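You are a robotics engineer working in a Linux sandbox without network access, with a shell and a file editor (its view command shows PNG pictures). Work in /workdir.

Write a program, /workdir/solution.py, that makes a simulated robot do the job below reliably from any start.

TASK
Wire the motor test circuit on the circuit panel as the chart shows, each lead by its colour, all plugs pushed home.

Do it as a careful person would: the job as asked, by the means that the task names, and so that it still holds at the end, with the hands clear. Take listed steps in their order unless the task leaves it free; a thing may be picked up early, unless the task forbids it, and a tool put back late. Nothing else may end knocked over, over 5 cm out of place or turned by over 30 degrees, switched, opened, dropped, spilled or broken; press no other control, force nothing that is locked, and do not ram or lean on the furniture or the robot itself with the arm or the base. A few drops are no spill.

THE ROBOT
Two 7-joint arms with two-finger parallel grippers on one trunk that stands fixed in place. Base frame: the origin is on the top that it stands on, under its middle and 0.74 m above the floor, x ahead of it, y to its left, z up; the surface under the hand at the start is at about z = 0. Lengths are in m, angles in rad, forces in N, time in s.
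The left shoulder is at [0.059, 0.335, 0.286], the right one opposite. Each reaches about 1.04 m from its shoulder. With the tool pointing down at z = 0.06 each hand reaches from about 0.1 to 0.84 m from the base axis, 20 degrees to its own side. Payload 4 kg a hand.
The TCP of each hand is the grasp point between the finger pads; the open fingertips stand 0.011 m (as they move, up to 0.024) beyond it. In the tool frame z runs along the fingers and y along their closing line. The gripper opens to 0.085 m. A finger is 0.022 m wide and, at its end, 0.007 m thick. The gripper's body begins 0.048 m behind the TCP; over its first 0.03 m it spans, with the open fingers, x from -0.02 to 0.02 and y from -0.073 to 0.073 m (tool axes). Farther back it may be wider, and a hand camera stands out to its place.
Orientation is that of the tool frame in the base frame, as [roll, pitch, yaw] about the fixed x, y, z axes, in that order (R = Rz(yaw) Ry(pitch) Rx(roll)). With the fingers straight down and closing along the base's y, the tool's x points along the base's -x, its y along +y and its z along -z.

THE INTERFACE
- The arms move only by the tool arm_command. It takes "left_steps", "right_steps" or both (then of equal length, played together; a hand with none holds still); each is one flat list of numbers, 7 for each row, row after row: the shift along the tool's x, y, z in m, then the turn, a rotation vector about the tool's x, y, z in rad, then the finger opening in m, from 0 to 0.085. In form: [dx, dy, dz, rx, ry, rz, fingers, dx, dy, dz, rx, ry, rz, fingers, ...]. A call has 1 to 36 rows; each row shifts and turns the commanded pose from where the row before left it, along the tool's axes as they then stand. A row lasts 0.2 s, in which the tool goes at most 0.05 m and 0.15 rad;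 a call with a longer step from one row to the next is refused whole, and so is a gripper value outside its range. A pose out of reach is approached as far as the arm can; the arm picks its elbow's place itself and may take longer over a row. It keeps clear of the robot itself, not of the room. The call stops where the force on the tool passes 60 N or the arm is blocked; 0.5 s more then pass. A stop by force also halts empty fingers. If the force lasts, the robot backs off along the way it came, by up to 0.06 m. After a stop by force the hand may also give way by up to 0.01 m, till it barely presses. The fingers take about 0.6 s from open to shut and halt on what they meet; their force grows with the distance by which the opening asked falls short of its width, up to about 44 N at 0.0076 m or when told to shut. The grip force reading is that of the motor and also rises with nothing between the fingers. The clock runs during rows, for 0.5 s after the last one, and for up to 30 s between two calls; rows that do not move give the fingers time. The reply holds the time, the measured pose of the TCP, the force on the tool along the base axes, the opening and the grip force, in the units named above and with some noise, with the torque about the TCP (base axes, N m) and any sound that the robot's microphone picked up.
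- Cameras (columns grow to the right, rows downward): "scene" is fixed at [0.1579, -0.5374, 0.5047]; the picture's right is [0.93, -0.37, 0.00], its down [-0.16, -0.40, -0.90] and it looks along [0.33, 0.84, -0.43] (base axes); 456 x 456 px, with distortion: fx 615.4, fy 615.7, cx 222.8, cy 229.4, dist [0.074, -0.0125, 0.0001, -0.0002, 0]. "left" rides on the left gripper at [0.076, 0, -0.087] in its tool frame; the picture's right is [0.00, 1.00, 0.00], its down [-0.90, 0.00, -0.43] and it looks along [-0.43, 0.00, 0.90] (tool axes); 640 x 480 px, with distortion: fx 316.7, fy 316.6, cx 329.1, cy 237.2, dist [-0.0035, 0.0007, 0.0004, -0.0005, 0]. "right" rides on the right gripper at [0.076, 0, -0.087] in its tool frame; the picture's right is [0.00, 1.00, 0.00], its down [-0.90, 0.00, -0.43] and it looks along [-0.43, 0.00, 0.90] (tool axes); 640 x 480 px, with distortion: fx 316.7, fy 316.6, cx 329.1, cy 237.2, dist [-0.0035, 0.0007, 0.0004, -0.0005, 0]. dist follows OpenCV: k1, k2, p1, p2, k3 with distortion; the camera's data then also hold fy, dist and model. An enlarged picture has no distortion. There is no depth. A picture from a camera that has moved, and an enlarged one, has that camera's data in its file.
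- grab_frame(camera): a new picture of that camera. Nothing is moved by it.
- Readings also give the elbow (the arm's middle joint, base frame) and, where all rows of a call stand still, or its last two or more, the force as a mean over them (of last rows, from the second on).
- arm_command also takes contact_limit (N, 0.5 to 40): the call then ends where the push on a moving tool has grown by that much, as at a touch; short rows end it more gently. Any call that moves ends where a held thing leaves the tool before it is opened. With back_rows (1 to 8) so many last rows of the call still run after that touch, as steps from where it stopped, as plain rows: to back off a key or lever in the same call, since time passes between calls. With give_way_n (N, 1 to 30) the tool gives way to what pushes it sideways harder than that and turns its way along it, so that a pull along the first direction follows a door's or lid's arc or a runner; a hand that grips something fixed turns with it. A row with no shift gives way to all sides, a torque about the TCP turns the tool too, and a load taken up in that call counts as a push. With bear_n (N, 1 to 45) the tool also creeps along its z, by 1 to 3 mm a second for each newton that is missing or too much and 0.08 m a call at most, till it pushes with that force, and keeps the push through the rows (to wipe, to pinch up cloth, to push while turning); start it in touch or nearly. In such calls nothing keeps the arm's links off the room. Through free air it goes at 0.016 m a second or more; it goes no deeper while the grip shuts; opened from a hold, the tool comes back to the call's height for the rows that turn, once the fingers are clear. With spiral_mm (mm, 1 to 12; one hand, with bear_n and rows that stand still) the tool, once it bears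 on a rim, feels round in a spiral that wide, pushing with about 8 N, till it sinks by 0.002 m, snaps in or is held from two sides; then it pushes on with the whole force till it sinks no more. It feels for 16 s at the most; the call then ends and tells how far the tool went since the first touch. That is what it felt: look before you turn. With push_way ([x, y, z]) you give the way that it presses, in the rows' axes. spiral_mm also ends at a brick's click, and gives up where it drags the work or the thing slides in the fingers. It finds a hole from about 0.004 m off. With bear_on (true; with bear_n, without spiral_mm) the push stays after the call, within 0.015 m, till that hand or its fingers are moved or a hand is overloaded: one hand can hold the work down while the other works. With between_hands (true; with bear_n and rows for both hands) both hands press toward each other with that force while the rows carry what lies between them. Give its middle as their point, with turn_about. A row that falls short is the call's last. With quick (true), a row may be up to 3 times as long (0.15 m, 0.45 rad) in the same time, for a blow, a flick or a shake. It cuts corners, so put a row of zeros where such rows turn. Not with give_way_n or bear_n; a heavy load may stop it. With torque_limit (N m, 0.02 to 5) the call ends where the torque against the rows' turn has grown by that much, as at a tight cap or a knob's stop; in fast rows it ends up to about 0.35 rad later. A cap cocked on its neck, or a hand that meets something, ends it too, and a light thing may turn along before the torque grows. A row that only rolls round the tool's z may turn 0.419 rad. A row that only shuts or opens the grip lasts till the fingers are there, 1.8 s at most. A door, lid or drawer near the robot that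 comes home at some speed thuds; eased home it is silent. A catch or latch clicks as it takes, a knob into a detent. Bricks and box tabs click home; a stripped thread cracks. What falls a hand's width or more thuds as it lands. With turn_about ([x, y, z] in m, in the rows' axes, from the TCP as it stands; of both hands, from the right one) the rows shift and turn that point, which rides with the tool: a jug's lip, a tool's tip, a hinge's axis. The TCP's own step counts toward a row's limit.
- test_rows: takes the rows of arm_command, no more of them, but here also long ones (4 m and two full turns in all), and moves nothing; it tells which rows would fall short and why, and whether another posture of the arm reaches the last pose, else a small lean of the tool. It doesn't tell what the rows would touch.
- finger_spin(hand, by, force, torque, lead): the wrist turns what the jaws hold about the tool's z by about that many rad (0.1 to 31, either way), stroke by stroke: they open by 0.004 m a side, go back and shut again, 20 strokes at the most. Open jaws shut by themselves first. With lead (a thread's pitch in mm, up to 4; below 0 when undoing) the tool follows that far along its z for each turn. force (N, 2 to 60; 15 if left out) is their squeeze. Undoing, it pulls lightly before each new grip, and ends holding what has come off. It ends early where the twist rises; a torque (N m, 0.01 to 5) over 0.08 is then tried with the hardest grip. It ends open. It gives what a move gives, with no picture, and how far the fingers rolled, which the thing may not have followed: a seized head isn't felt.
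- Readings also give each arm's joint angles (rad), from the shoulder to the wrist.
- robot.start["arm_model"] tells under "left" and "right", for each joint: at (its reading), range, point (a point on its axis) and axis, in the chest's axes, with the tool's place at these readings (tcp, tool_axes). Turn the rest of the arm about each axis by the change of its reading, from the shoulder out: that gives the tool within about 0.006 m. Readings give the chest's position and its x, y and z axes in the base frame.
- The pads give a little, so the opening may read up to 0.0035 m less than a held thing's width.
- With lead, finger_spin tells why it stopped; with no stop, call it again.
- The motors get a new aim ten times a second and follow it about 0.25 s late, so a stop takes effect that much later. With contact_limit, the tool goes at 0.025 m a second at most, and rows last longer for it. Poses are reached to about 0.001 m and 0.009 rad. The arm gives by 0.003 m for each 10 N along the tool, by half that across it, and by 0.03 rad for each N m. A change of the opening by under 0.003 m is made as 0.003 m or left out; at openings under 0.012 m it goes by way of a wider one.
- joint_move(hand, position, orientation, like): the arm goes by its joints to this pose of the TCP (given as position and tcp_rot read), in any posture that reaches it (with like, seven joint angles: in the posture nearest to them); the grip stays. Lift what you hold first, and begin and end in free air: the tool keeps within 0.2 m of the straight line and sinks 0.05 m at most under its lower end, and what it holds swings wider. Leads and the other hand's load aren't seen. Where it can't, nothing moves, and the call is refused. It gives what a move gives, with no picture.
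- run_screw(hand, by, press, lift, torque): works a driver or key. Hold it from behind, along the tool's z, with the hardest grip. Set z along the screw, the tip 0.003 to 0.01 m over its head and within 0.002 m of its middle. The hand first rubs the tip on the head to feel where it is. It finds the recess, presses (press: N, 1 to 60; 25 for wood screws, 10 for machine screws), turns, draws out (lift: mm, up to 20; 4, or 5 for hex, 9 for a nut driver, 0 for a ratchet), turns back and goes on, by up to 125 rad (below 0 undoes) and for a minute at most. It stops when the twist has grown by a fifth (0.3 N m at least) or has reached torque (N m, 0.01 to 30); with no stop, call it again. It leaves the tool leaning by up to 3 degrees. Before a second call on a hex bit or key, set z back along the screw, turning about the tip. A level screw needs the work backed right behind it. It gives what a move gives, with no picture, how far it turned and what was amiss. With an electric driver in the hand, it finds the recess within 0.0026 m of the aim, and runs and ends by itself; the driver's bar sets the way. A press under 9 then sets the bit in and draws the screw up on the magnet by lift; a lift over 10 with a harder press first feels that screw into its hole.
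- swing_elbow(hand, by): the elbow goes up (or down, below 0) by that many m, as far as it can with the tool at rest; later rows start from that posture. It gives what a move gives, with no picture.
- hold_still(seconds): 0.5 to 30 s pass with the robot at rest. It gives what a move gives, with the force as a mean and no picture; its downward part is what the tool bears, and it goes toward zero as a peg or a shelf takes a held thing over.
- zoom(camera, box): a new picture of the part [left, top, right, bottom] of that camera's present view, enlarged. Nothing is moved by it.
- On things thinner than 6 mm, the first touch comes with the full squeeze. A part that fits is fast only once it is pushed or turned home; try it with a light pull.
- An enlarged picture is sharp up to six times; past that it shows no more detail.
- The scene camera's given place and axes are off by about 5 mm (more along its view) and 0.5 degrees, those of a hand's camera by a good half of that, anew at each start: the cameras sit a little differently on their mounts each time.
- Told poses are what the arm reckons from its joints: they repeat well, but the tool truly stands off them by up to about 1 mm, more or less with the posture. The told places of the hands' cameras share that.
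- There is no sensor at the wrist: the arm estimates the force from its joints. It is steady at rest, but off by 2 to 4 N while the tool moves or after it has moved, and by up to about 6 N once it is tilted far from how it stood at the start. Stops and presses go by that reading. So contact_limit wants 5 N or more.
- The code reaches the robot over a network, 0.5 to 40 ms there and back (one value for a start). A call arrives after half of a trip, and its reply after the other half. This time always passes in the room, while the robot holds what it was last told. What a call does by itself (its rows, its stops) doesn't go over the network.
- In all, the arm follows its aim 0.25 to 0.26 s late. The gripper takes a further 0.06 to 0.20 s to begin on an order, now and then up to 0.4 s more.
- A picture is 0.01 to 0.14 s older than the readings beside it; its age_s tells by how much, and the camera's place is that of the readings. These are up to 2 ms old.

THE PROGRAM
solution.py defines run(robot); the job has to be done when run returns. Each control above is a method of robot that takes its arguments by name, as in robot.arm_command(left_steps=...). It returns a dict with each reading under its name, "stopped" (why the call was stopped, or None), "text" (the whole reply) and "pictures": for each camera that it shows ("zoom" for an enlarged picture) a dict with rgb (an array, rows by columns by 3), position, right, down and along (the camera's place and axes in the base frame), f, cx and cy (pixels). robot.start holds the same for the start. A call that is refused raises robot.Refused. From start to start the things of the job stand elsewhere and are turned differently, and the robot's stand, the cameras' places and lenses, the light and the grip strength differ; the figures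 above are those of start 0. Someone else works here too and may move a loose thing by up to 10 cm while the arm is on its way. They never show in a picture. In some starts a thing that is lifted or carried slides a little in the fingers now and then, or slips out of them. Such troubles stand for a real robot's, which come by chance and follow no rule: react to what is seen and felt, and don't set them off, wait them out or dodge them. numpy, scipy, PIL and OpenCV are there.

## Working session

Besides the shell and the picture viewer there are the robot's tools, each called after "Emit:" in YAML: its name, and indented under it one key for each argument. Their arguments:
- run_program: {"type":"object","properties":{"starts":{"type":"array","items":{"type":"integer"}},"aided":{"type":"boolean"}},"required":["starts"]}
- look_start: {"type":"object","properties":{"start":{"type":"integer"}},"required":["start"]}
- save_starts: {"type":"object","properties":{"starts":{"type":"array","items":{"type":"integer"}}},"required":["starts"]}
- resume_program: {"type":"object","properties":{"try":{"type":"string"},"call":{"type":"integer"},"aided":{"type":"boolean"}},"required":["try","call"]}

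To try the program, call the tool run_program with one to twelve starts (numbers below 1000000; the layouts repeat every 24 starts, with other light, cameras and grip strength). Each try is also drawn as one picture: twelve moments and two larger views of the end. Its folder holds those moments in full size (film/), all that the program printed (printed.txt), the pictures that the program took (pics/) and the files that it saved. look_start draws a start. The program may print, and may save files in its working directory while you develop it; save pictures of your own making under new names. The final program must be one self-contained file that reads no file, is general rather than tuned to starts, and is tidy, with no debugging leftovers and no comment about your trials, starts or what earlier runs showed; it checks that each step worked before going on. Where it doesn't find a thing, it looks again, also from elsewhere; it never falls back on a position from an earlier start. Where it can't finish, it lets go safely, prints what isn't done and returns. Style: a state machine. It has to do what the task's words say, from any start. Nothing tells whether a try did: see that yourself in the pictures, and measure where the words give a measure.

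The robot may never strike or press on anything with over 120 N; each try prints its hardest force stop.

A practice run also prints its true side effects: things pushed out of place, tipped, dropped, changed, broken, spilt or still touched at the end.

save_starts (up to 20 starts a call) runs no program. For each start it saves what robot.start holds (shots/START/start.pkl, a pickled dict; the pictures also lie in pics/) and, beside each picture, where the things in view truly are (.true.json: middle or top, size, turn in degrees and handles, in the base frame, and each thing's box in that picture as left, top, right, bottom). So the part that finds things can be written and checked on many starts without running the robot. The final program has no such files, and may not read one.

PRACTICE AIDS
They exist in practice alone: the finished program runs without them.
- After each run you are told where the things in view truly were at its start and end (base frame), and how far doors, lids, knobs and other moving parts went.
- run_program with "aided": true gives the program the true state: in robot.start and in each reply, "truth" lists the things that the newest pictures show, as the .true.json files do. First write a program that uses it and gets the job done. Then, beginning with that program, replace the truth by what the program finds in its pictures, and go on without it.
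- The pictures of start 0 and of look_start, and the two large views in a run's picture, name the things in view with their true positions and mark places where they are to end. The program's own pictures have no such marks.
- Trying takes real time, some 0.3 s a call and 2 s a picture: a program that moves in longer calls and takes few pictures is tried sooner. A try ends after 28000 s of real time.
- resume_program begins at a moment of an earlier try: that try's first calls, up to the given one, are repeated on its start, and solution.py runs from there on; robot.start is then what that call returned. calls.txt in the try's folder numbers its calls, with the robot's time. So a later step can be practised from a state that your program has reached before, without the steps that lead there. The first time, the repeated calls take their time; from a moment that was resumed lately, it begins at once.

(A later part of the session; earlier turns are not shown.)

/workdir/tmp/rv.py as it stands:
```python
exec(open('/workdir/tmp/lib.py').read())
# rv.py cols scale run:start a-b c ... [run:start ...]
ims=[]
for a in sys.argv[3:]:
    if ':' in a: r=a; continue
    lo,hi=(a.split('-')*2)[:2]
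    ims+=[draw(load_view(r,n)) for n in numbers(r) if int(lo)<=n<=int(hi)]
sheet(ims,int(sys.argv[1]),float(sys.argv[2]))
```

```bash
cd /workdir; ls; ls src tmp | head -150; wc -l src/*.py; awk 'length>120' src/*.py; cat build.sh; cat expB.py
```

```text
build.sh
dev.py
exp1.py
exp2.py
exp3.py
exp4.py
exp5.py
exp6.py
exp7.py
exp8.py
exp9.py
expA.py
expB.py
lib0.py
pics
resume.py
runs
shots
solution.py
src
start0
tmp
src:
a_geometry.py
b_arm.py
c_vision.py
d_plugs.py
e_rig.py
f_plans.py
g_job.py

tmp:
a.png
b.png
base.py
c_old.py
chart.py
charts.pkl
col.py
e1.py
e2.py
ed.py
fake.py
h1.pkl
h2.pkl
h_res.pkl
h_views.pkl
ho.py
ho2.py
hue.py
ik.py
l1.png
left.png
lg.sh
lib.py
m0.png
m1.png
m2.png
m3.png
m35.png
m4.png
m5.png
mkresume.py
mont.py
moves_all.pkl
moves_feat.pkl
mv.py
o1
o1.txt
o2
o2.txt
prof
rect.py
right.png
rv.py
scene.png
sheet.py
src_v1
src_v2
src_v3
src_v4
src_v5
src_v6
src_v7
starts.py
survey.py
t1.py
t10.py
t11.py
t12.py
t13.py
t14.py
t15.py
t16.py
t17.py
t18.py
t19.py
t2.py
t20.py
t21.py
t22.py
t23.py
t3.py
t30.py
t31.py
t32.py
t4.py
t40.py
t41.py
t42.py
t43.py
t44.py
t45.py
t46.py
t47.py
t48.py
t49.py
t5.py
t50.py
t51.py
t52.py
t53.py
t54.py
t55.py
t56.py
t57.py
t58.py
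t59.py
t6.py
t60.py
t61.py
t62.py
t63.py
t64.py
t7.py
t70.py
t71.py
t72.py
t73.py
t74.py
t75.py
t76.py
t77.py
t78.py
t79.py
t8.py
t80.py
t81.py
t9.py
tr.py
views.py
   183 src/a_geometry.py
   204 src/b_arm.py
   358 src/c_vision.py
   313 src/d_plugs.py
   376 src/e_rig.py
   274 src/f_plans.py
   754 src/g_job.py
  2462 total
#!/bin/bash
# build.sh [dev]
cd /workdir; python - "$@" <<'P'
import glob,sys
s='\n\n\n'.join(open(f).read().strip('\n') for f in sorted(glob.glob('src/*.py')))+'\n'
for extra in sys.argv[1:]: s+=open(extra+'.py').read()
open('solution.py','w').write(s); compile(s,'solution.py','exec'); print(s.count('\n'),'lines')
P


def run(robot):
    spy = _Spy(robot)
    s = min((_unflat(_pickle.loads(__import__('base64').b64decode(x))) for x in _RESUME), key=lambda s: abs(s['reading']['t'] - robot.start['t']))
    spy.start = {**s['reading'], **robot.start, 'arm_model': s['model']}; spy.n = s['n']
    job = Job(spy)
    job.__dict__.update(s['job']); job.rig.room = job.planner.room = job.room; job.rig.mount = s['mount']; job.rig.opening = s['opening']
    rig = job.rig; hand = job.holder
    socket = job.room.socket(job.errand.socket)
    _print(job.held_height, socket.tolist())
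    views = [rig.look(h, socket[None], 0.03) for h in (hand, OTHER[hand])]
    _print(cord_across(views, socket))
    job.push_home()
    views = [rig.look(h, socket[None], 0.03) for h in (hand, OTHER[hand])]
    _print(cord_across(views, socket))
```

```bash
cd /workdir; export OMP_NUM_THREADS=1 OPENBLAS_NUM_THREADS=1; python tmp/rv.py 2 1 036:127 0-999; cat runs/036_start127/printed.txt | tail -20
```

```text
0.012389676684525258 [0.34470794066125626, 0.15124831337256, 0.04]
None
None
```

View /workdir/tmp/a.png

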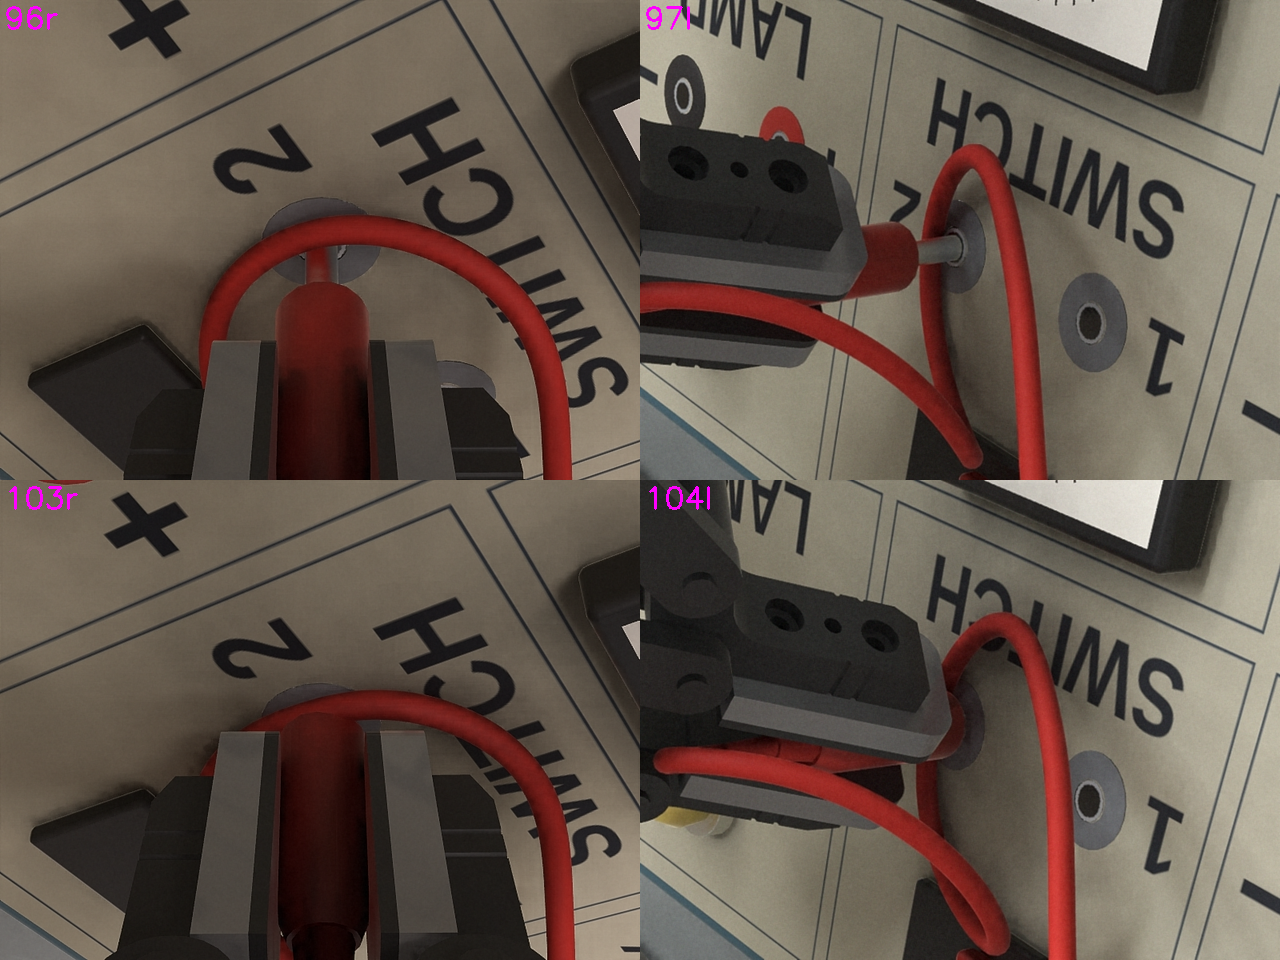

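```bash
cd /workdir; cat src/g_job.py
```

```text
# ---------------------------------------------------------------- the job

@dataclass
class Errand:
    """One plug on its way to a socket."""
    colour: str
    socket: str
    plug: Plug
    pinch: Pinch = None
    direct: bool = True
    layings: int = 0


class Job:
    """The state machine: each state is a method that gives the next state."""

    MOST_STEPS, MOST_TROUBLES = 400, 40

    def __init__(self, robot):
        self.room = Room()
        self.rig = Rig(robot, self.room)
        self.planner = Planner(self.rig)
        self.wiring = None
        self.seated = []
        self.loose = {}
        self.views = []
        self.errand = None
        self.holder, self.held = None, None
        self.failed = []
        self.unchecked = []
        self.retaken = []

    def run(self):
        state, troubles = self.survey, 0
        for _ in range(self.MOST_STEPS):
            try:
                state = state()
            except (Trouble, ValueError, IndexError, cv2.error) as trouble:
                troubles += 1
                print(f"{state.__name__}: {trouble}")
                state = self.recover if self.wiring else state
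            if state is None or troubles > self.MOST_TROUBLES:
                break
        self.finish()

    # ------------------------------------------------------------ what is known

    @property
    def standing(self):
        return [Plug(self.room.socket(name), -UP) for name in self.seated]

    def other_plugs(self, plug=None):
        return self.standing + [each for plugs in self.loose.values() for each in plugs if each is not plug]

    def open_sockets(self, colour):
        return sorted((name for name in self.wiring[colour] if name not in self.seated),
                      key=lambda name: SOCKETS[name][0])

    def colour_of(self, socket):
        return next(colour for colour, ends in self.wiring.items() if socket in ends)

    def leash(self, colour):
        """The top of a lead's seated plug and how far the other plug may go from it."""
        for name in self.wiring[colour]:
            if name in self.seated:
                return self.room.socket(name) + PLUG_BODY * UP, LEASH
        return None

    @property
    def socket_points(self):
        return place(self.room.panel, SOCKET_POINTS)

    def check_hold(self):
        if not 0.004 < self.rig.width(self.holder) < 0.0155:
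            raise Trouble(f"the {self.holder} hand does not hold the {self.errand.colour} plug")

    # ------------------------------------------------------------ getting to know the room

    def survey(self):
        """Find the walls and the panel, roughly, and the chart if it is in sight."""
        rig, room = self.rig, self.room
        for hand in OTHER:
            rig.grip(hand, NARROW)
        starts = {hand: rig.pose(hand) for hand in OTHER}
        shifts = ((0, 0, 0), (-0.07, 0, 0), (0.06, -0.04, 0), (-0.07, -0.1, 0), (0, -0.1, 0), (-0.05, -0.2, 0.02),
                  (-0.07, 0.08, 0))
        views = []
        for shift, hand in itertools.product(shifts, OTHER):
            if any(shift):
                found = rig.route(rig.stance(hand), shifted(starts[hand], shift), rig.stance(OTHER[hand]))
                if not found or shift[1 if hand == "left" else 0] > 0:
                    continue
                rig.move(hand, found[0])
            views.append(view := rig.look(hand))
            if hand == "right" or any(shift):
                room.panel = search_panel(view) if room.panel is None else room.panel
                room.chart = search_chart(view) if room.chart is None else room.chart
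            self.find_walls(views, hand)
            if room.panel is not None and len(room.walls) == 2:
                return self.seek_chart if room.chart is None else self.calibrate
        raise Trouble("the walls and the panel were not all found")

    def seek_chart(self):
        """Look for the chart beyond the panel, from high above and from several sides."""
        rig, room = self.rig, self.room
        patch = grid((-0.05, 0.05), np.linspace(-0.15, 0.15, 4)).reshape(-1, 3)
        for hand, aside, turn in (("right", -0.05, 10), ("left", 0, -25), ("right", -0.2, 0), ("left", 0.15, -10)):
            if rig.take_view(hand, room.panel[:3, 3] + (0.25, aside, 0.13) + patch, heading(turn, 45), 0.45):
                room.chart = search_chart(rig.look(hand))
            if room.chart is not None:
                return self.calibrate
            rig.make_room(hand, room.panel[:3, 3])
        raise Trouble("the chart was not found")

    def find_walls(self, views, hand):
        """Look for the left wall in the left hand's newest view, and for the back wall in all views."""
        walls = self.room.walls
        if "left" not in walls and hand == "left":
            offsets = views[-1].eye[1] + 0.05, 1.0
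            if wall := find_wall(views[-1:], np.arange(86, 94.1, 0.5), offsets, (-0.62, -0.1), 0.11):
                walls["left"] = wall
        elif "left" in walls and "back" not in walls:
            normal, offset = walls["left"]
            for view in views:
                view.screens += self.room.screens()
            if wall := find_wall(views, [azimuth(normal) - 90], (0.55, 0.95), (-0.6, offset - 0.02), 0.15):
                walls["back"] = wall

    def calibrate(self):
        """Measure how the cameras sit on the hands, from several views of the sockets."""
        rig, room, sightings = self.rig, self.room, []
        for hand, tops in (("right", (180, 90, 0)), ("left", (90, 0, -90))):
            if np.linalg.norm(rig.pose(OTHER[hand])[:2, 3] - room.panel[:2, 3]) < 0.3:
                rig.make_room(OTHER[hand], room.panel[:3, 3])
            for top in tops:
                if rig.take_view(hand, self.socket_points, -UP, 0.27, heading(top)):
                    view = rig.look(hand, self.socket_points, 0.03)
                    pose = search_panel(view, room.panel)
                    pose = search_panel(rig.look(hand)) if pose is None else pose
                    if pose is not None:
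                        if gap(pose, room.panel)[0] > 0.02:
                            sightings.clear()
                        room.panel = pose
                        sightings.append((hand, view, panel_collars(view, pose)))
            rig.raise_elbow(hand)
        counts = [sum(np.isfinite(pixels).sum() // 2 for each, _, pixels in sightings if each == hand)
                  for hand in OTHER]
        if min(counts) < 14:
            raise Trouble("too few sockets were seen")
        mounts, panel, miss = calibrate(sightings, room.panel)
        if miss > 0.2 * MM:
            raise Trouble("the views of the panel disagree")
        rig.mount, room.panel = mounts, panel
        room.labels = photograph_labels([view for _, view, _ in sightings], panel)
        return self.read

    def read(self):
        """Read from the chart which lead joins which sockets."""
        rig, room = self.rig, self.room
        for hand, turn, down in (("left", -15, 45), ("right", 10, 45), ("right", 20, 30), ("left", -25, 30)):
            dots = place(room.chart @ CHART_FACE, DOT_POINTS)
            corners = place(room.chart @ CHART_FACE, grid((-0.2, 0.2), (0.01, 0.25)).reshape(-1, 3))
            sight = heading(azimuth(room.chart[:3, 1]) + turn, down)
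            if not rig.take_view(hand, np.vstack([dots, dots, corners]), sight, 0.34):
                rig.make_room(hand, dots.mean(0))
                continue
            view = rig.look(hand, corners, 0.02)
            if (chart := search_chart(view)) is not None:
                room.chart = chart
                view.screens = rig.camera(hand).screens
                self.wiring = read_chart(view, chart)
            if self.wiring:
                print("chart:", "; ".join(f"{colour} {a} to {b}" for colour, (a, b) in self.wiring.items()))
                return self.watch
            rig.make_room(hand, dots.mean(0))
        raise Trouble("the chart could not be read")

    # ------------------------------------------------------------ choosing a plug

    def zones(self):
        """Patches of the table to look over, the likeliest first."""
        x, y = self.room.panel[:2, 3]
        beside = (y + PANEL_HALF[0] + self.room.walls["left"][1]) / 2 - 0.03
        patch = grid(np.linspace(-1, 1, 5), np.linspace(-1, 1, 5)).reshape(-1, 3)
        for middle, half in (((0.34, beside, 0), 0.17), ((x, y + 0.08, FACE), 0.14), ((0.22, beside, 0), 0.12),
                             ((0.5, beside, 0), 0.12), ((x, y - 0.1, FACE), 0.15), ((0.34, beside, 0), 0.1)):
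            points = middle + half * patch
            yield points[(self.room.side_distance(points) > 0.02) & (self.room.ground_distance(points) > -MM)]

    def look_over(self, points):
        """Views of these points from both hands."""
        rig = self.rig
        sights = {"right": heading(75, 48), "left": heading(-60, 80)}
        for hand in OTHER:
            rig.unroll(hand, anywhere=True)
            rig.raise_elbow(hand)
        stuck = [hand for hand in OTHER if not rig.take_view(hand, points, sights[hand], 0.38)]
        for hand in stuck:
            rig.take_view(hand, points, sights[hand], 0.34)
        self.relocate_panel(*sorted(OTHER, key=lambda hand: -rig.camera(hand).shows(self.socket_points).sum()))
        views = [rig.look(hand, points, 0.05) for hand in OTHER]
        for hand in OTHER:
            rig.unroll(hand, anywhere=True)
        return views

    def relocate_panel(self, *hands):
        """Measure the panel's pose anew with the first of these hands' cameras that shows it; gives that view."""
        hands = [hand for hand in hands if self.rig.camera(hand).shows(self.socket_points).sum() > 1]
        for points, hand in itertools.product((self.socket_points, None), hands):
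            view = self.rig.look(hand, points, 0.03)
            if (pose := locate_panel(view, self.room.panel, self.room.labels)) is not None:
                self.room.panel = pose
                return view
        return None

    def find_panel(self, busy):
        """Measure the panel's pose with a busy hand's camera, else with the other hand's; gives that view."""
        if view := self.relocate_panel(busy):
            return view
        free = OTHER[busy]
        sight = heading(azimuth(self.room.panel[:3, 3] - self.rig.pose(free)[:3, 3]), 60)
        self.rig.take_view(free, self.socket_points, sight, 0.3)
        return self.relocate_panel(free)

    def watch(self):
        """Find the loose plugs and choose the next one; a lead that is begun comes first."""
        if "pop" in self.rig.heard:
            self.unchecked = sorted({*self.unchecked, *self.seated})
            self.rig.heard.remove("pop")
        if self.unchecked:
            return self.inspect
        if len(self.seated) == 2 * len(self.wiring):
            return None
        begun = [name for name in self.seated if self.open_sockets(self.colour_of(name))]
        urgent = [name for name in begun if self.retaken.count(name) < 3]
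        for points in self.zones():
            self.views = self.look_over(points)
            self.loose = {colour: find_plugs(self.views, colour, self.room, self.standing)[:count]
                          for colour in self.wiring if (count := len(self.open_sockets(colour)))}
            self.errand = self.choose([self.colour_of(name) for name in urgent] or list(self.loose))
            if self.errand:
                return self.approach
        if urgent:
            self.errand = Errand(self.colour_of(urgent[0]), urgent[0], Plug(self.room.socket(urgent[0]), -UP))
            return self.unplug
        self.unchecked = [name for colour in self.wiring for name in self.open_sockets(colour)]
        self.failed.clear()
        self.retaken.clear()
        raise Trouble("no plug was found that a hand can take")

    def crowding(self, colour, plug):
        """How much of other leads lies on and beside a plug's sleeve."""
        aside = unit(np.cross(plug.axis, UP))
        points = plug.at(np.arange(-0.016, 0.03, 0.002))[:, None] + np.outer(np.arange(-7, 8) * 0.002, aside)
        return self.views[0].sample(self.views[0].foreign(colour), points).mean()

    def choose(self, colours):
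        """An errand for one of these leads: straight to a socket if that can be done, else to a better place.

        A lead that spans the panel comes last, as its cord will lie over other sockets.
        """
        def cost(colour, plug):
            span = np.linalg.norm(np.subtract(*(SOCKETS[name] for name in self.wiring[colour])))
            return (np.linalg.norm(plug.middle - self.room.panel[:3, 3]) + 2 * self.crowding(colour, plug)
                    - 0.3 * plug.match + 0.15 * len(self.failures_near(plug)) + 0.6 * (span > 0.15))

        plugs = sorted(((colour, plug) for colour in colours for plug in self.loose[colour]),
                       key=lambda pair: cost(*pair))
        for direct, margin in ((True, MM), (False, MM), (True, -0.008), (False, -0.008)):
            for colour, plug in plugs:
                socket = self.open_sockets(colour)[0]
                if pinch := self.find_pinch(colour, socket, plug, direct, margin):
                    return Errand(colour, socket, plug, pinch, direct)
        return None

    def failures_near(self, plug):
        return [pinch for each, pinch in self.failed if np.linalg.norm(each.middle - plug.middle) < 0.015]

    def has_room(self, plug, grip, margin):
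        """Whether the gripper keeps this margin to the other plugs on its last way to a grip."""
        return grip is not None and plug_clearance([grip, grip @ motion(-0.012 * UP)],
                                                   self.other_plugs(plug)) >= margin

    def find_pinch(self, colour, socket, plug, direct, margin):
        rig, failed, tries = self.rig, self.failures_near(plug), {hand: 0 for hand in OTHER}
        if len(failed) >= 5 or direct and sum(pinch.bite == BITE for pinch in filter(None, failed)) >= 2:
            return None
        aside = functools.cache(lambda hand: (rig.way_out(hand, plug.front) or (None, rig.stance(hand)))[1])
        for pinch in pinches(plug, direct):
            if pinch in failed or tries[pinch.hand] >= 8:
                continue
            grip, stance = pinch.pose(plug, self.room), rig.stance(pinch.hand)
            if not self.has_room(plug, grip, margin) or not self.planner.reach_down(stance, grip, None):
                continue
            tries[pinch.hand] += 1
            taker = rig.stance(OTHER[pinch.hand])
            found = (self.planner.reach_down(stance, grip, taker)
                     or self.planner.reach_down(stance, grip, taker := aside(taker.hand)))
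            if found and (not direct or self.planner.meeting(found[1], between_jaws(plug.moved(inverse(grip))),
                                                             taker, socket, self.standing, self.leash(colour))):
                return pinch
< truncated lines 302-453 >
...     raise Trouble(f"the {errand.colour} plug is not offered well")
        path, grip = found
        rig.move(taker, path)
        rig.line(taker, grip, 0.004, contact_limit=9)
        rig.trim(taker, grip)
        held = between_jaws(plug.moved(inverse(rig.pose(taker))))
        rig.grip(taker, 0)
        if not 0.007 < rig.width(taker) < 0.0135:
            raise Trouble(f"the {taker} hand missed the plug")
        self.holder, self.held = taker, held
        rig.grip(giver, NARROW)
        rig.line(giver, rig.pose(giver) @ HOVER, 0.02)
        self.check_hold()
        self.failed.pop()
        return self.insert

    def insert(self):
        """Carry the plug over its socket, clear that of cords, push the plug home and let it go."""
        rig, errand, hand = self.rig, self.errand, self.holder
        avoided, strokes, pushes, misses = [], 0, 0, 0
        for attempt in range(10):
            socket = self.room.socket(errand.socket)
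            found = self.with_room(hand, socket, lambda arm, other: self.planner.insertion(
                arm, self.held, errand.socket, self.standing, other, self.leash(errand.colour), avoided))
            if not found or pushes > 3 or misses > 4:
                break
            path, camera = found
            rig.move(hand, path)
            self.check_hold()
            if not (view := self.find_panel(hand)):
                avoided.append(camera)
                continue
            if np.linalg.norm(self.room.socket(errand.socket) - socket) > 0.01:
                continue
            self.view_from_side(attempt - strokes)
            if not self.measure_held(hand, attempt - strokes > 1):
                misses += 1
                continue
            if not rig.trace(rig.stance(hand), chain(rig.pose(hand), self.over_socket(0, camera)), None):
                continue
            if cord := strokes < 4 and self.cord_in_way(view, pushes > 0):
                self.push_aside(camera, *cord, turned=strokes == 2)
                strokes += 1
                continue
            if pushes:
                self.push_aside(camera, heading(camera + 90 + 90 * pushes), 0, turned=False)
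            self.unchecked = [errand.socket]
            if self.feel_in(camera) and self.push_home() and (self.held_height < 0.0022 or pushes > 1):
                return self.let_stand
            self.draw_out()
            avoided += [camera] * (pushes > 0)
            pushes += 1
        self.failed.append((errand.plug, errand.pinch))
        raise Trouble(f"the {errand.colour} plug did not go into {errand.socket}")

    def over_socket(self, height, camera):
        return self.planner.upright(self.held, self.errand.socket, height, camera)

    @property
    def held_height(self):
        return place(self.rig.pose(self.holder), self.held.front)[2] - FACE

    def cord_in_way(self, view, suspected):
        """Where a cord lies across the errand's socket; unless one is suspected, the free hand has to see it too."""
        socket = self.room.socket(self.errand.socket)
        if not (cord := cord_across([view], socket)):
            return None
        second = self.rig.look(OTHER[self.holder], socket[None], 0.03)
        if second.shows(socket + 0.012 * LIES[:24]).all():
            return cord_across([view, second], socket)
        return cord if suspected else None

    def push_aside(self, camera, way, distance, turned):
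        """Let the pin push a cord off the socket: the way that has more room, or else, if turned, the other."""
        rig, hand = self.rig, self.holder
        onward, back = (self.planner.stroke(self.held, self.errand.socket, camera, sign * way, sign * distance,
                                            self.standing) for sign in (1, -1))
        stroke = onward if (len(onward) + 2 * distance / MM + 2 > len(back)) != turned else back
        if stroke:
            rig.line(hand, shifted(stroke[0], 0.006 * UP), 0.015)
            rig.play(hand, stroke, contact_limit=8)
            rig.line(hand, shifted(rig.pose(hand), 0.012 * UP), 0.006)

    def feel_in(self, camera):
        """Feel for the hole with light touches of the pin; tells whether the pin went in."""
        rig, hand = self.rig, self.holder
        above, inside = self.over_socket(PIN + 0.004, camera), self.over_socket(PIN - 0.005, camera)
        rig.line(hand, above, 0.015)
        for offset in place(on_table(0, 0, np.radians(camera)), PROBES):
            start = shifted(above, offset)
            if self.held_height < PIN + 0.003:
                rig.move(hand, chain(rig.pose(hand), shifted(rig.pose(hand), 0.004 * UP), start, pace=0.005))
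            rig.trim(hand, start)
            rig.play(hand, sweep(start, shifted(inside, offset), 0.002), contact_limit=7)
            if not PIN - 0.0018 < self.held_height < PIN + 0.0025:
                return self.held_height < PIN
        return False

    def push_home(self):
        """Press the held plug down, harder each time, till it is heard to snap in; tells whether it did.

        The hand gives way sideways, so that the pin does not jam.
        """
        rig, still, way = self.rig, [np.zeros(6)] * 8, self.held.axis.tolist()
        rig.heard.discard("snap")
        for force in (16, 21, 26, 32):
            rig.command(self.holder, still, bear_n=force, push_way=way, give_way_n=2)
            self.check_hold()
            if "snap" in rig.heard or not -0.005 < self.held_height < PIN - 0.0018:
                break
        rig.command(self.holder, still, bear_n=2, push_way=way)
        return "snap" in rig.heard

    def draw_out(self):
        """Draw the held plug up out of its socket; if the panel comes along, it is set down again."""
        rig, hand, pose, panel = self.rig, self.holder, self.rig.pose(self.holder), self.room.panel
        rig.line(hand, shifted(pose, 0.022 * UP), 0.005)
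        if rig.force(hand)[2] < -4.5 and (not self.relocate_panel(hand) or gap(self.room.panel, panel)[0] > 0.002):
            rig.play(hand, sweep(rig.pose(hand), pose, 0.003))
            raise Trouble(f"the plug sticks in {self.errand.socket}")
        rig.line(hand, shifted(pose, 0.07 * UP), 0.015)
        self.check_hold()
        self.unchecked = []
        rig.heard.discard("pop")

    def let_stand(self):
        """Let go of a plug that is home; after the last one, all are to be checked."""
        self.seated.append(self.errand.socket)
        self.unchecked = list(self.seated) if len(self.seated) == 2 * len(self.wiring) else []
        print(f"{self.errand.colour} plug is in {self.errand.socket}")
        self.release()
        return self.watch

    def release(self):
        """Open the holding hand and draw it back, away from the cord and up out of its reach."""
        rig, hand = self.rig, self.holder
        rig.grip(hand, NARROW)
        self.holder = self.held = None
        pose = rig.pose(hand)
        path = chain(pose, pose @ motion((0.004, 0, -0.03)), raised(pose @ motion((0.02, 0, -0.08))), pace=0.02)
        if rig.trace(rig.stance(hand), path, rig.stance(OTHER[hand])):
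            rig.move(hand, path)
        rig.back_off(hand)
        pose = rig.pose(hand)
        path = sweep(pose, shifted(pose, max(0.23 - pose[2, 3], 0.01) * UP), 0.025)
        if rig.trace(rig.stance(hand), path, rig.stance(OTHER[hand])):
            rig.play(hand, path)

    def lay_down(self):
        """Put the held plug down at a place where it is easy to take."""
        rig, errand, hand = self.rig, self.errand, self.holder
        errand.layings += 1
        found = errand.layings < 3 and self.with_room(
            hand, rig.pose(hand)[:3, 3], lambda arm, other: self.planner.laying(
                arm, self.held, other, self.other_plugs(errand.plug), self.leash(errand.colour),
                [plug for plug, _ in self.failed]))
        if found:
            path, pose = found
            rig.move(hand, path)
            near = shifted(pose, 0.01 * UP)
            rig.play(hand, sweep(rig.pose(hand), near, 0.005) + sweep(near, pose, 0.002), contact_limit=8)
            if gap(rig.pose(hand), pose)[0] > 0.025:
                self.failed.append((self.held.moved(pose), None))
                raise Trouble("the hand met something on its way down")
        else:
            self.sink(hand)
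        self.release()
        return self.watch

    def sink(self, hand):
        """Lower the held plug as far as there is room under the hand."""
        rig, stance = self.rig, self.rig.stance(hand)
        for depth in np.arange(self.held.moved(stance.pose).ends[:, 2].min() - 0.004, 0.01, -0.008):
            path = sweep(stance.pose, shifted(stance.pose, -depth * UP), 0.005)
            if plug_clearance(path, self.standing) > 0.004 and rig.trace(stance, path, rig.stance(OTHER[hand])):
                rig.play(hand, path, contact_limit=7)
                return

    def free_hands(self):
        """Draw both hands back; they open, unless one still holds a plug that is not in a socket."""
        rig = self.rig
        if self.holder and (rig.width(self.holder) < 0.003 or self.unchecked):
            self.holder = self.held = None
        for hand in sorted(OTHER, key=lambda each: each == self.holder):
            if hand != self.holder:
                rig.grip(hand, NARROW)
            rig.back_off(hand)

    def recover(self):
        """Free the hands after a step has failed.

        A plug that is still held is to be put down; on the spot, if the panel has been drawn along.
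        """
        self.free_hands()
        if not self.holder:
            return self.watch
        before = self.room.panel
        self.find_panel(self.holder)
        if gap(self.room.panel, before)[0] > 0.02:
            self.errand.layings = 2
        return self.lay_down

    # ------------------------------------------------------------ plugs that stand in sockets

    def take_standing(self, hands):
        """Shut one of these hands on the errand's plug where it stands, from a new side each time."""
        rig, errand = self.rig, self.errand
        self.held = Plug(np.array([0.003, 0, FINGERTIP + 0.012]), heading(0, -75))
        self.retaken.append(errand.socket)
        first = 135 * self.retaken.count(errand.socket)
        for hand, camera in itertools.product(hands, range(first, first + 360, 45)):
            grip = self.over_socket(errand.plug.front[2] - FACE, camera)
            others = [plug for plug in self.standing if np.linalg.norm(plug.front - errand.plug.front) > 0.015]
            if plug_clearance([grip], others) > 0.002 and self.planner.reach_down(rig.stance(hand), grip, None):
                if found := self.with_room(hand, errand.plug.front,
                                           lambda arm, other: self.planner.reach_down(arm, grip, other)):
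                    break
        else:
            raise Trouble(f"the plug in {errand.socket} cannot be reached")
        rig.move(hand, found[0])
        if self.relocate_panel(hand):
            grip = self.over_socket(errand.plug.front[2] - FACE, camera)
        rig.line(hand, grip, 0.005, contact_limit=8)
        self.unchecked = [errand.socket]
        rig.grip(hand, 0)
        if not 0.008 < rig.width(hand) < 0.0128:
            raise Trouble(f"the fingers did not shut on the plug in {errand.socket} alone")
        self.holder = hand

    def unplug(self):
        """Take a lead's first plug out again and draw the lead aside, as its other plug cannot be taken."""
        self.take_standing(["left"])
        self.draw_out()
        self.seated.remove(self.errand.socket)
        self.failed.clear()
        self.rig.make_room(self.holder, self.room.panel[:3, 3])
        self.check_hold()
        return self.lay_down

    # ------------------------------------------------------------ the end

    def inspect(self):
        """Look whether plugs stand in the sockets that are still to be checked, and are home.

        A plug that has snapped in counts as home unless it is seen to stand high or to be gone.
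        """
        rig, room, heights, empty = self.rig, self.room, {}, set()

        def is_home(name):
            return name in self.seated and name not in empty and heights.get(name, 0) < 0.0055

        for hand, turn, down in (("right", 35, 48), ("left", -45, 48), ("right", 80, 42), ("left", -80, 42),
                                 ("right", 0, 55), ("left", 0, 55)):
            doubtful = [name for name in self.unchecked if name not in empty
                        and (name not in heights or name in self.seated and not is_home(name))]
            if not doubtful:
                break
            points = np.array([room.socket(name) + height * UP for name in doubtful for height in (0.003, 0.03)])
            sight = heading(azimuth(room.panel[:3, 1]) + turn, down)
            rig.make_room(OTHER[hand], room.panel[:3, 3])
            if not rig.take_view(hand, points, sight, 0.28) or not self.relocate_panel(hand):
                continue
            for name in doubtful:
                view = rig.look(hand, Plug(room.socket(name), -UP).ends, 0.015)
                if (height := standing_height(view, self.colour_of(name), room.socket(name))) is not None:
                    heights[name] = min(height, heights.get(name, 1))
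                elif np.isfinite(find_discs(view, room.panel, [SOCKETS[name]], COLLAR)).all():
                    empty.add(name)
        self.seated = [name for name in self.seated if name not in self.unchecked or is_home(name)]
        self.unchecked = [name for name in heights if name not in self.seated and name not in empty]
        if not self.unchecked:
            return self.watch
        name = self.unchecked[0]
        self.errand = Errand(self.colour_of(name), name, Plug(room.socket(name) + heights[name] * UP, -UP))
        return self.press

    def press(self):
        """Take a plug that stands in its socket without being home, and push it down or put it in anew."""
        self.take_standing(["right", "left"])
        if self.push_home():
            return self.let_stand
        self.draw_out()
        return self.insert

    def finish(self):
        """Leave the hands empty and clear, and tell what is not done."""
        for step in (self.free_hands, self.lay_down, self.release):
            if self.room.panel is not None and (self.holder or step == self.free_hands):
                try:
                    step()
                except Trouble as trouble:
                    print(f"finish: {trouble}")
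        missing = [f"{colour} plug in {name}" for colour in self.wiring or () for name in self.open_sockets(colour)]
        missing += [f"check of {name}" for name in self.unchecked]
        if not self.wiring:
            print("not done: the chart was not read, and no lead is wired")
        else:
            print(f"not done: {', '.join(missing)}" if missing else "done: all plugs are home")


def run(robot):
    Job(robot).run()
```

```bash
cd /workdir; sed -n 300,456p src/g_job.py
```

```text
                                                             taker, socket, self.standing, self.leash(colour))):
                return pinch
        return None

    # ------------------------------------------------------------ moving a plug

    def with_room(self, hand, point, plan):
        """What plan, a function of both arms' stances, gives; the other hand makes room if need be."""
        rig = self.rig
        if not (found := plan(rig.stance(hand), rig.stance(OTHER[hand]))):
            rig.make_room(OTHER[hand], point)
            if not (found := plan(rig.stance(hand), rig.stance(OTHER[hand]))):
                rig.raise_elbow(hand)
                found = plan(rig.stance(hand), rig.stance(OTHER[hand]))
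        return found

    def look_closely(self, hand, colour, seen):
        """The plug under a hand, measured anew; if it is doubtful, the hand looks from a second place."""
        rig, room, pose = self.rig, self.room, self.rig.pose(hand)
        views = [rig.look(hand, seen.ends, 0.02), *self.views]
        plug = find_again(views, colour, room, self.standing, seen)
        if plug and plug.match > 0.42 and in_stereo(views, plug):
            return plug
        for shift in ((-0.03, 0.045, -0.01), (-0.03, -0.045, -0.01), (-0.055, 0, -0.01)):
            path = chain(pose, pose @ motion(shift), pose, pace=0.02)
            if rig.trace(rig.stance(hand), path, rig.stance(OTHER[hand])):
                rig.line(hand, pose @ motion(shift), 0.02)
                views[1:] = [rig.look(hand, seen.ends, 0.02)]
                rig.line(hand, pose, 0.02)
                return find_again(views, colour, room, self.standing, seen) or plug
        return plug

    def approach(self):
        """Go over the chosen plug and look at it closely; choose anew if it lies otherwise."""
        rig, room = self.rig, self.room
        for _ in range(3):
            errand, seen = self.errand, self.errand.plug
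            hand, grip = errand.pinch.hand, errand.pinch.pose(seen, room)
            self.failed.append((seen, errand.pinch))
            found = self.with_room(hand, seen.front, lambda arm, other: self.planner.reach_down(arm, grip, other))
            if not found:
                raise Trouble("the way to the plug is not free")
            rig.move(hand, found[0])
            if not (plug := self.look_closely(hand, errand.colour, seen)):
                self.failed += [(seen, None)] * 2
                raise Trouble(f"the {errand.colour} plug is not where it was seen")
            errand.plug = plug
            self.loose[errand.colour] = [plug] + [
                each for each in self.loose[errand.colour]
                if each is not seen and np.linalg.norm(each.middle - plug.middle) > 0.009]
            if plug.offset(seen) > 0.015:
                self.failed.pop()
            elif (grip := errand.pinch.pose(plug, room)) is not None and self.with_room(
                    hand, plug.front, lambda arm, other: rig.trace(arm, chain(arm.pose, grip), other)):
                return self.pick
            rig.back_off(hand)
            self.errand = self.choose([errand.colour])
            if not self.errand:
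                break
        raise Trouble("no grip was found for the plug")

    def pick(self):
        """Take the plug under the hand and lift it."""
        rig, errand, hand = self.rig, self.errand, self.errand.pinch.hand
        grip = errand.pinch.pose(errand.plug, self.room)
        rig.line(hand, grip @ motion(-0.016 * UP), 0.005, contact_limit=10)
        if rig.play(hand, sweep(rig.pose(hand), grip, 0.004), contact_limit=8):
            rig.line(hand, rig.pose(hand) @ motion(-1.5 * MM * UP))
        if place(inverse(grip), rig.pose(hand)[:3, 3])[2] < -0.0045:
            return self.shove
        held = between_jaws(errand.plug.moved(inverse(rig.pose(hand))))
        rig.grip(hand, 0)
        if not 0.004 < rig.width(hand) < 0.0128:
            return self.shove
        self.holder, self.held = hand, held
        rig.move(hand, chain(rig.pose(hand), grip @ HOVER, raised(grip @ HOVER), pace=0.02))
        self.check_hold()
        return self.hand_over if errand.direct and rig.width(hand) > 0.0085 else self.lay_down

    def shove(self):
        """The fingers did not get the plug alone; if another lies against it, push it back along its length."""
        rig, plug, pinch, hand = self.rig, self.errand.plug, self.errand.pinch, self.errand.pinch.hand
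        rig.grip(hand, NARROW)
        rig.line(hand, pinch.pose(plug, self.room) @ HOVER, 0.02)
        if (away := free_side(rig.look(hand, plug.ends, 0.02), plug)) is None:
            raise Trouble(f"the fingers did not shut on the {self.errand.colour} plug alone")
        stroke = self.planner.shoving(rig.stance(hand), pinch, plug, away, rig.stance(OTHER[hand]), self.standing)
        if not stroke:
            raise Trouble("two plugs lie together, with no room to part them")
        rig.grip(hand, 0)
        rig.move(hand, chain(rig.pose(hand), stroke[0] @ HOVER, stroke[0] @ motion(-0.016 * UP), pace=0.02))
        rig.line(hand, stroke[0], 0.004, contact_limit=8)
        rig.play(hand, stroke[1:], contact_limit=7)
        rig.line(hand, rig.pose(hand) @ HOVER, 0.02)
        return self.recover

    def measure_held(self, first, lenient):
        """Where the held plug is, trusting the first hand's camera most; None if it is not seen.

        A plug that is about to go into a socket has to show its pin if it seems to have slid.
        """
        rig, pose, colour = self.rig, self.rig.pose(self.holder), self.errand.colour
        expected = self.held.moved(pose)
        views = [rig.look(hand, expected.ends, 0.012) for hand in (first, OTHER[first])]
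        plug = refit_plug(views, colour, expected, pose[:3, 1], lenient)
        if plug and first == self.holder:
            plug = along_pin(views[1], colour, plug, pose[:3, 1]) or (plug if plug.offset(expected) < 0.004 else None)
        if plug:
            self.held = between_jaws(plug.moved(inverse(pose)))
        return plug

    def view_from_side(self, attempt):
        """Let the free hand's camera see the held plug about along the line of the jaws, anew at each attempt."""
        rig, pose, hand = self.rig, self.rig.pose(self.holder), OTHER[self.holder]
        side = pose[:3, 1] * np.sign(pose[:3, 1] @ (pose[:3, 3] - rig.pose(hand)[:3, 3]))
        turn, down = ((0, 35), (25, 45), (-25, 28))[attempt % 3]
        watched = self.held.moved(pose).at(np.linspace(-0.04, 0.005, 6))
        if not rig.take_view(hand, watched, sight := heading(azimuth(side) + turn, down), 0.25):
            rig.make_room(hand, pose[:3, 3])
            rig.take_view(hand, watched, sight, 0.25)

    def takeover_grip(self, twist, plug):
        """The taker's path to just behind the held plug, and its grip; or None."""
        rig, giver = self.rig, self.rig.stance(self.holder)
        taker = rig.stance(OTHER[self.holder])
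        for lean in (20, 15, 10, 4):
            if (grip := Takeover(twist, lean).pose(self.held)) is not None:
                grip = shifted(giver.pose @ grip, plug.front - place(giver.pose, self.held.front))
                path = chain(taker.pose, grip @ APPROACH, grip @ motion((0.004, 0, -0.012)), pace=0.02)
                if rig.trace(taker, path + [grip], giver):
                    return path, grip
        return None

    def hand_over(self):
        """Pass the plug to the other hand, which takes it from behind."""
        rig, errand, giver, taker = self.rig, self.errand, self.holder, OTHER[self.holder]
        twists = []
        for attempt in range(4):
            takeovers = [each for each in TAKEOVERS + STRAIGHT_TAKEOVERS if each.twist not in twists]
            meeting = self.with_room(giver, rig.pose(giver)[:3, 3], lambda arm, other: self.planner.meeting(
                arm, self.held, other, errand.socket, self.standing, self.leash(errand.colour), takeovers))
            if not meeting:
                raise Trouble("the hands cannot meet")
            rig.move(giver, meeting.path)
            self.check_hold()
            if not rig.go(taker, rig.pose(giver) @ meeting.takeover.pose(self.held) @ APPROACH):
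                continue
            if not (plug := self.measure_held(taker, attempt > 0)):
                twists.append(meeting.takeover.twist)
            elif found := self.takeover_grip(meeting.takeover.twist, plug):
                break
            rig.back_off(taker)
        else:
            raise Trouble(f"the {errand.colour} plug is not offered well")
        path, grip = found
        rig.move(taker, path)
        rig.line(taker, grip, 0.004, contact_limit=9)
```

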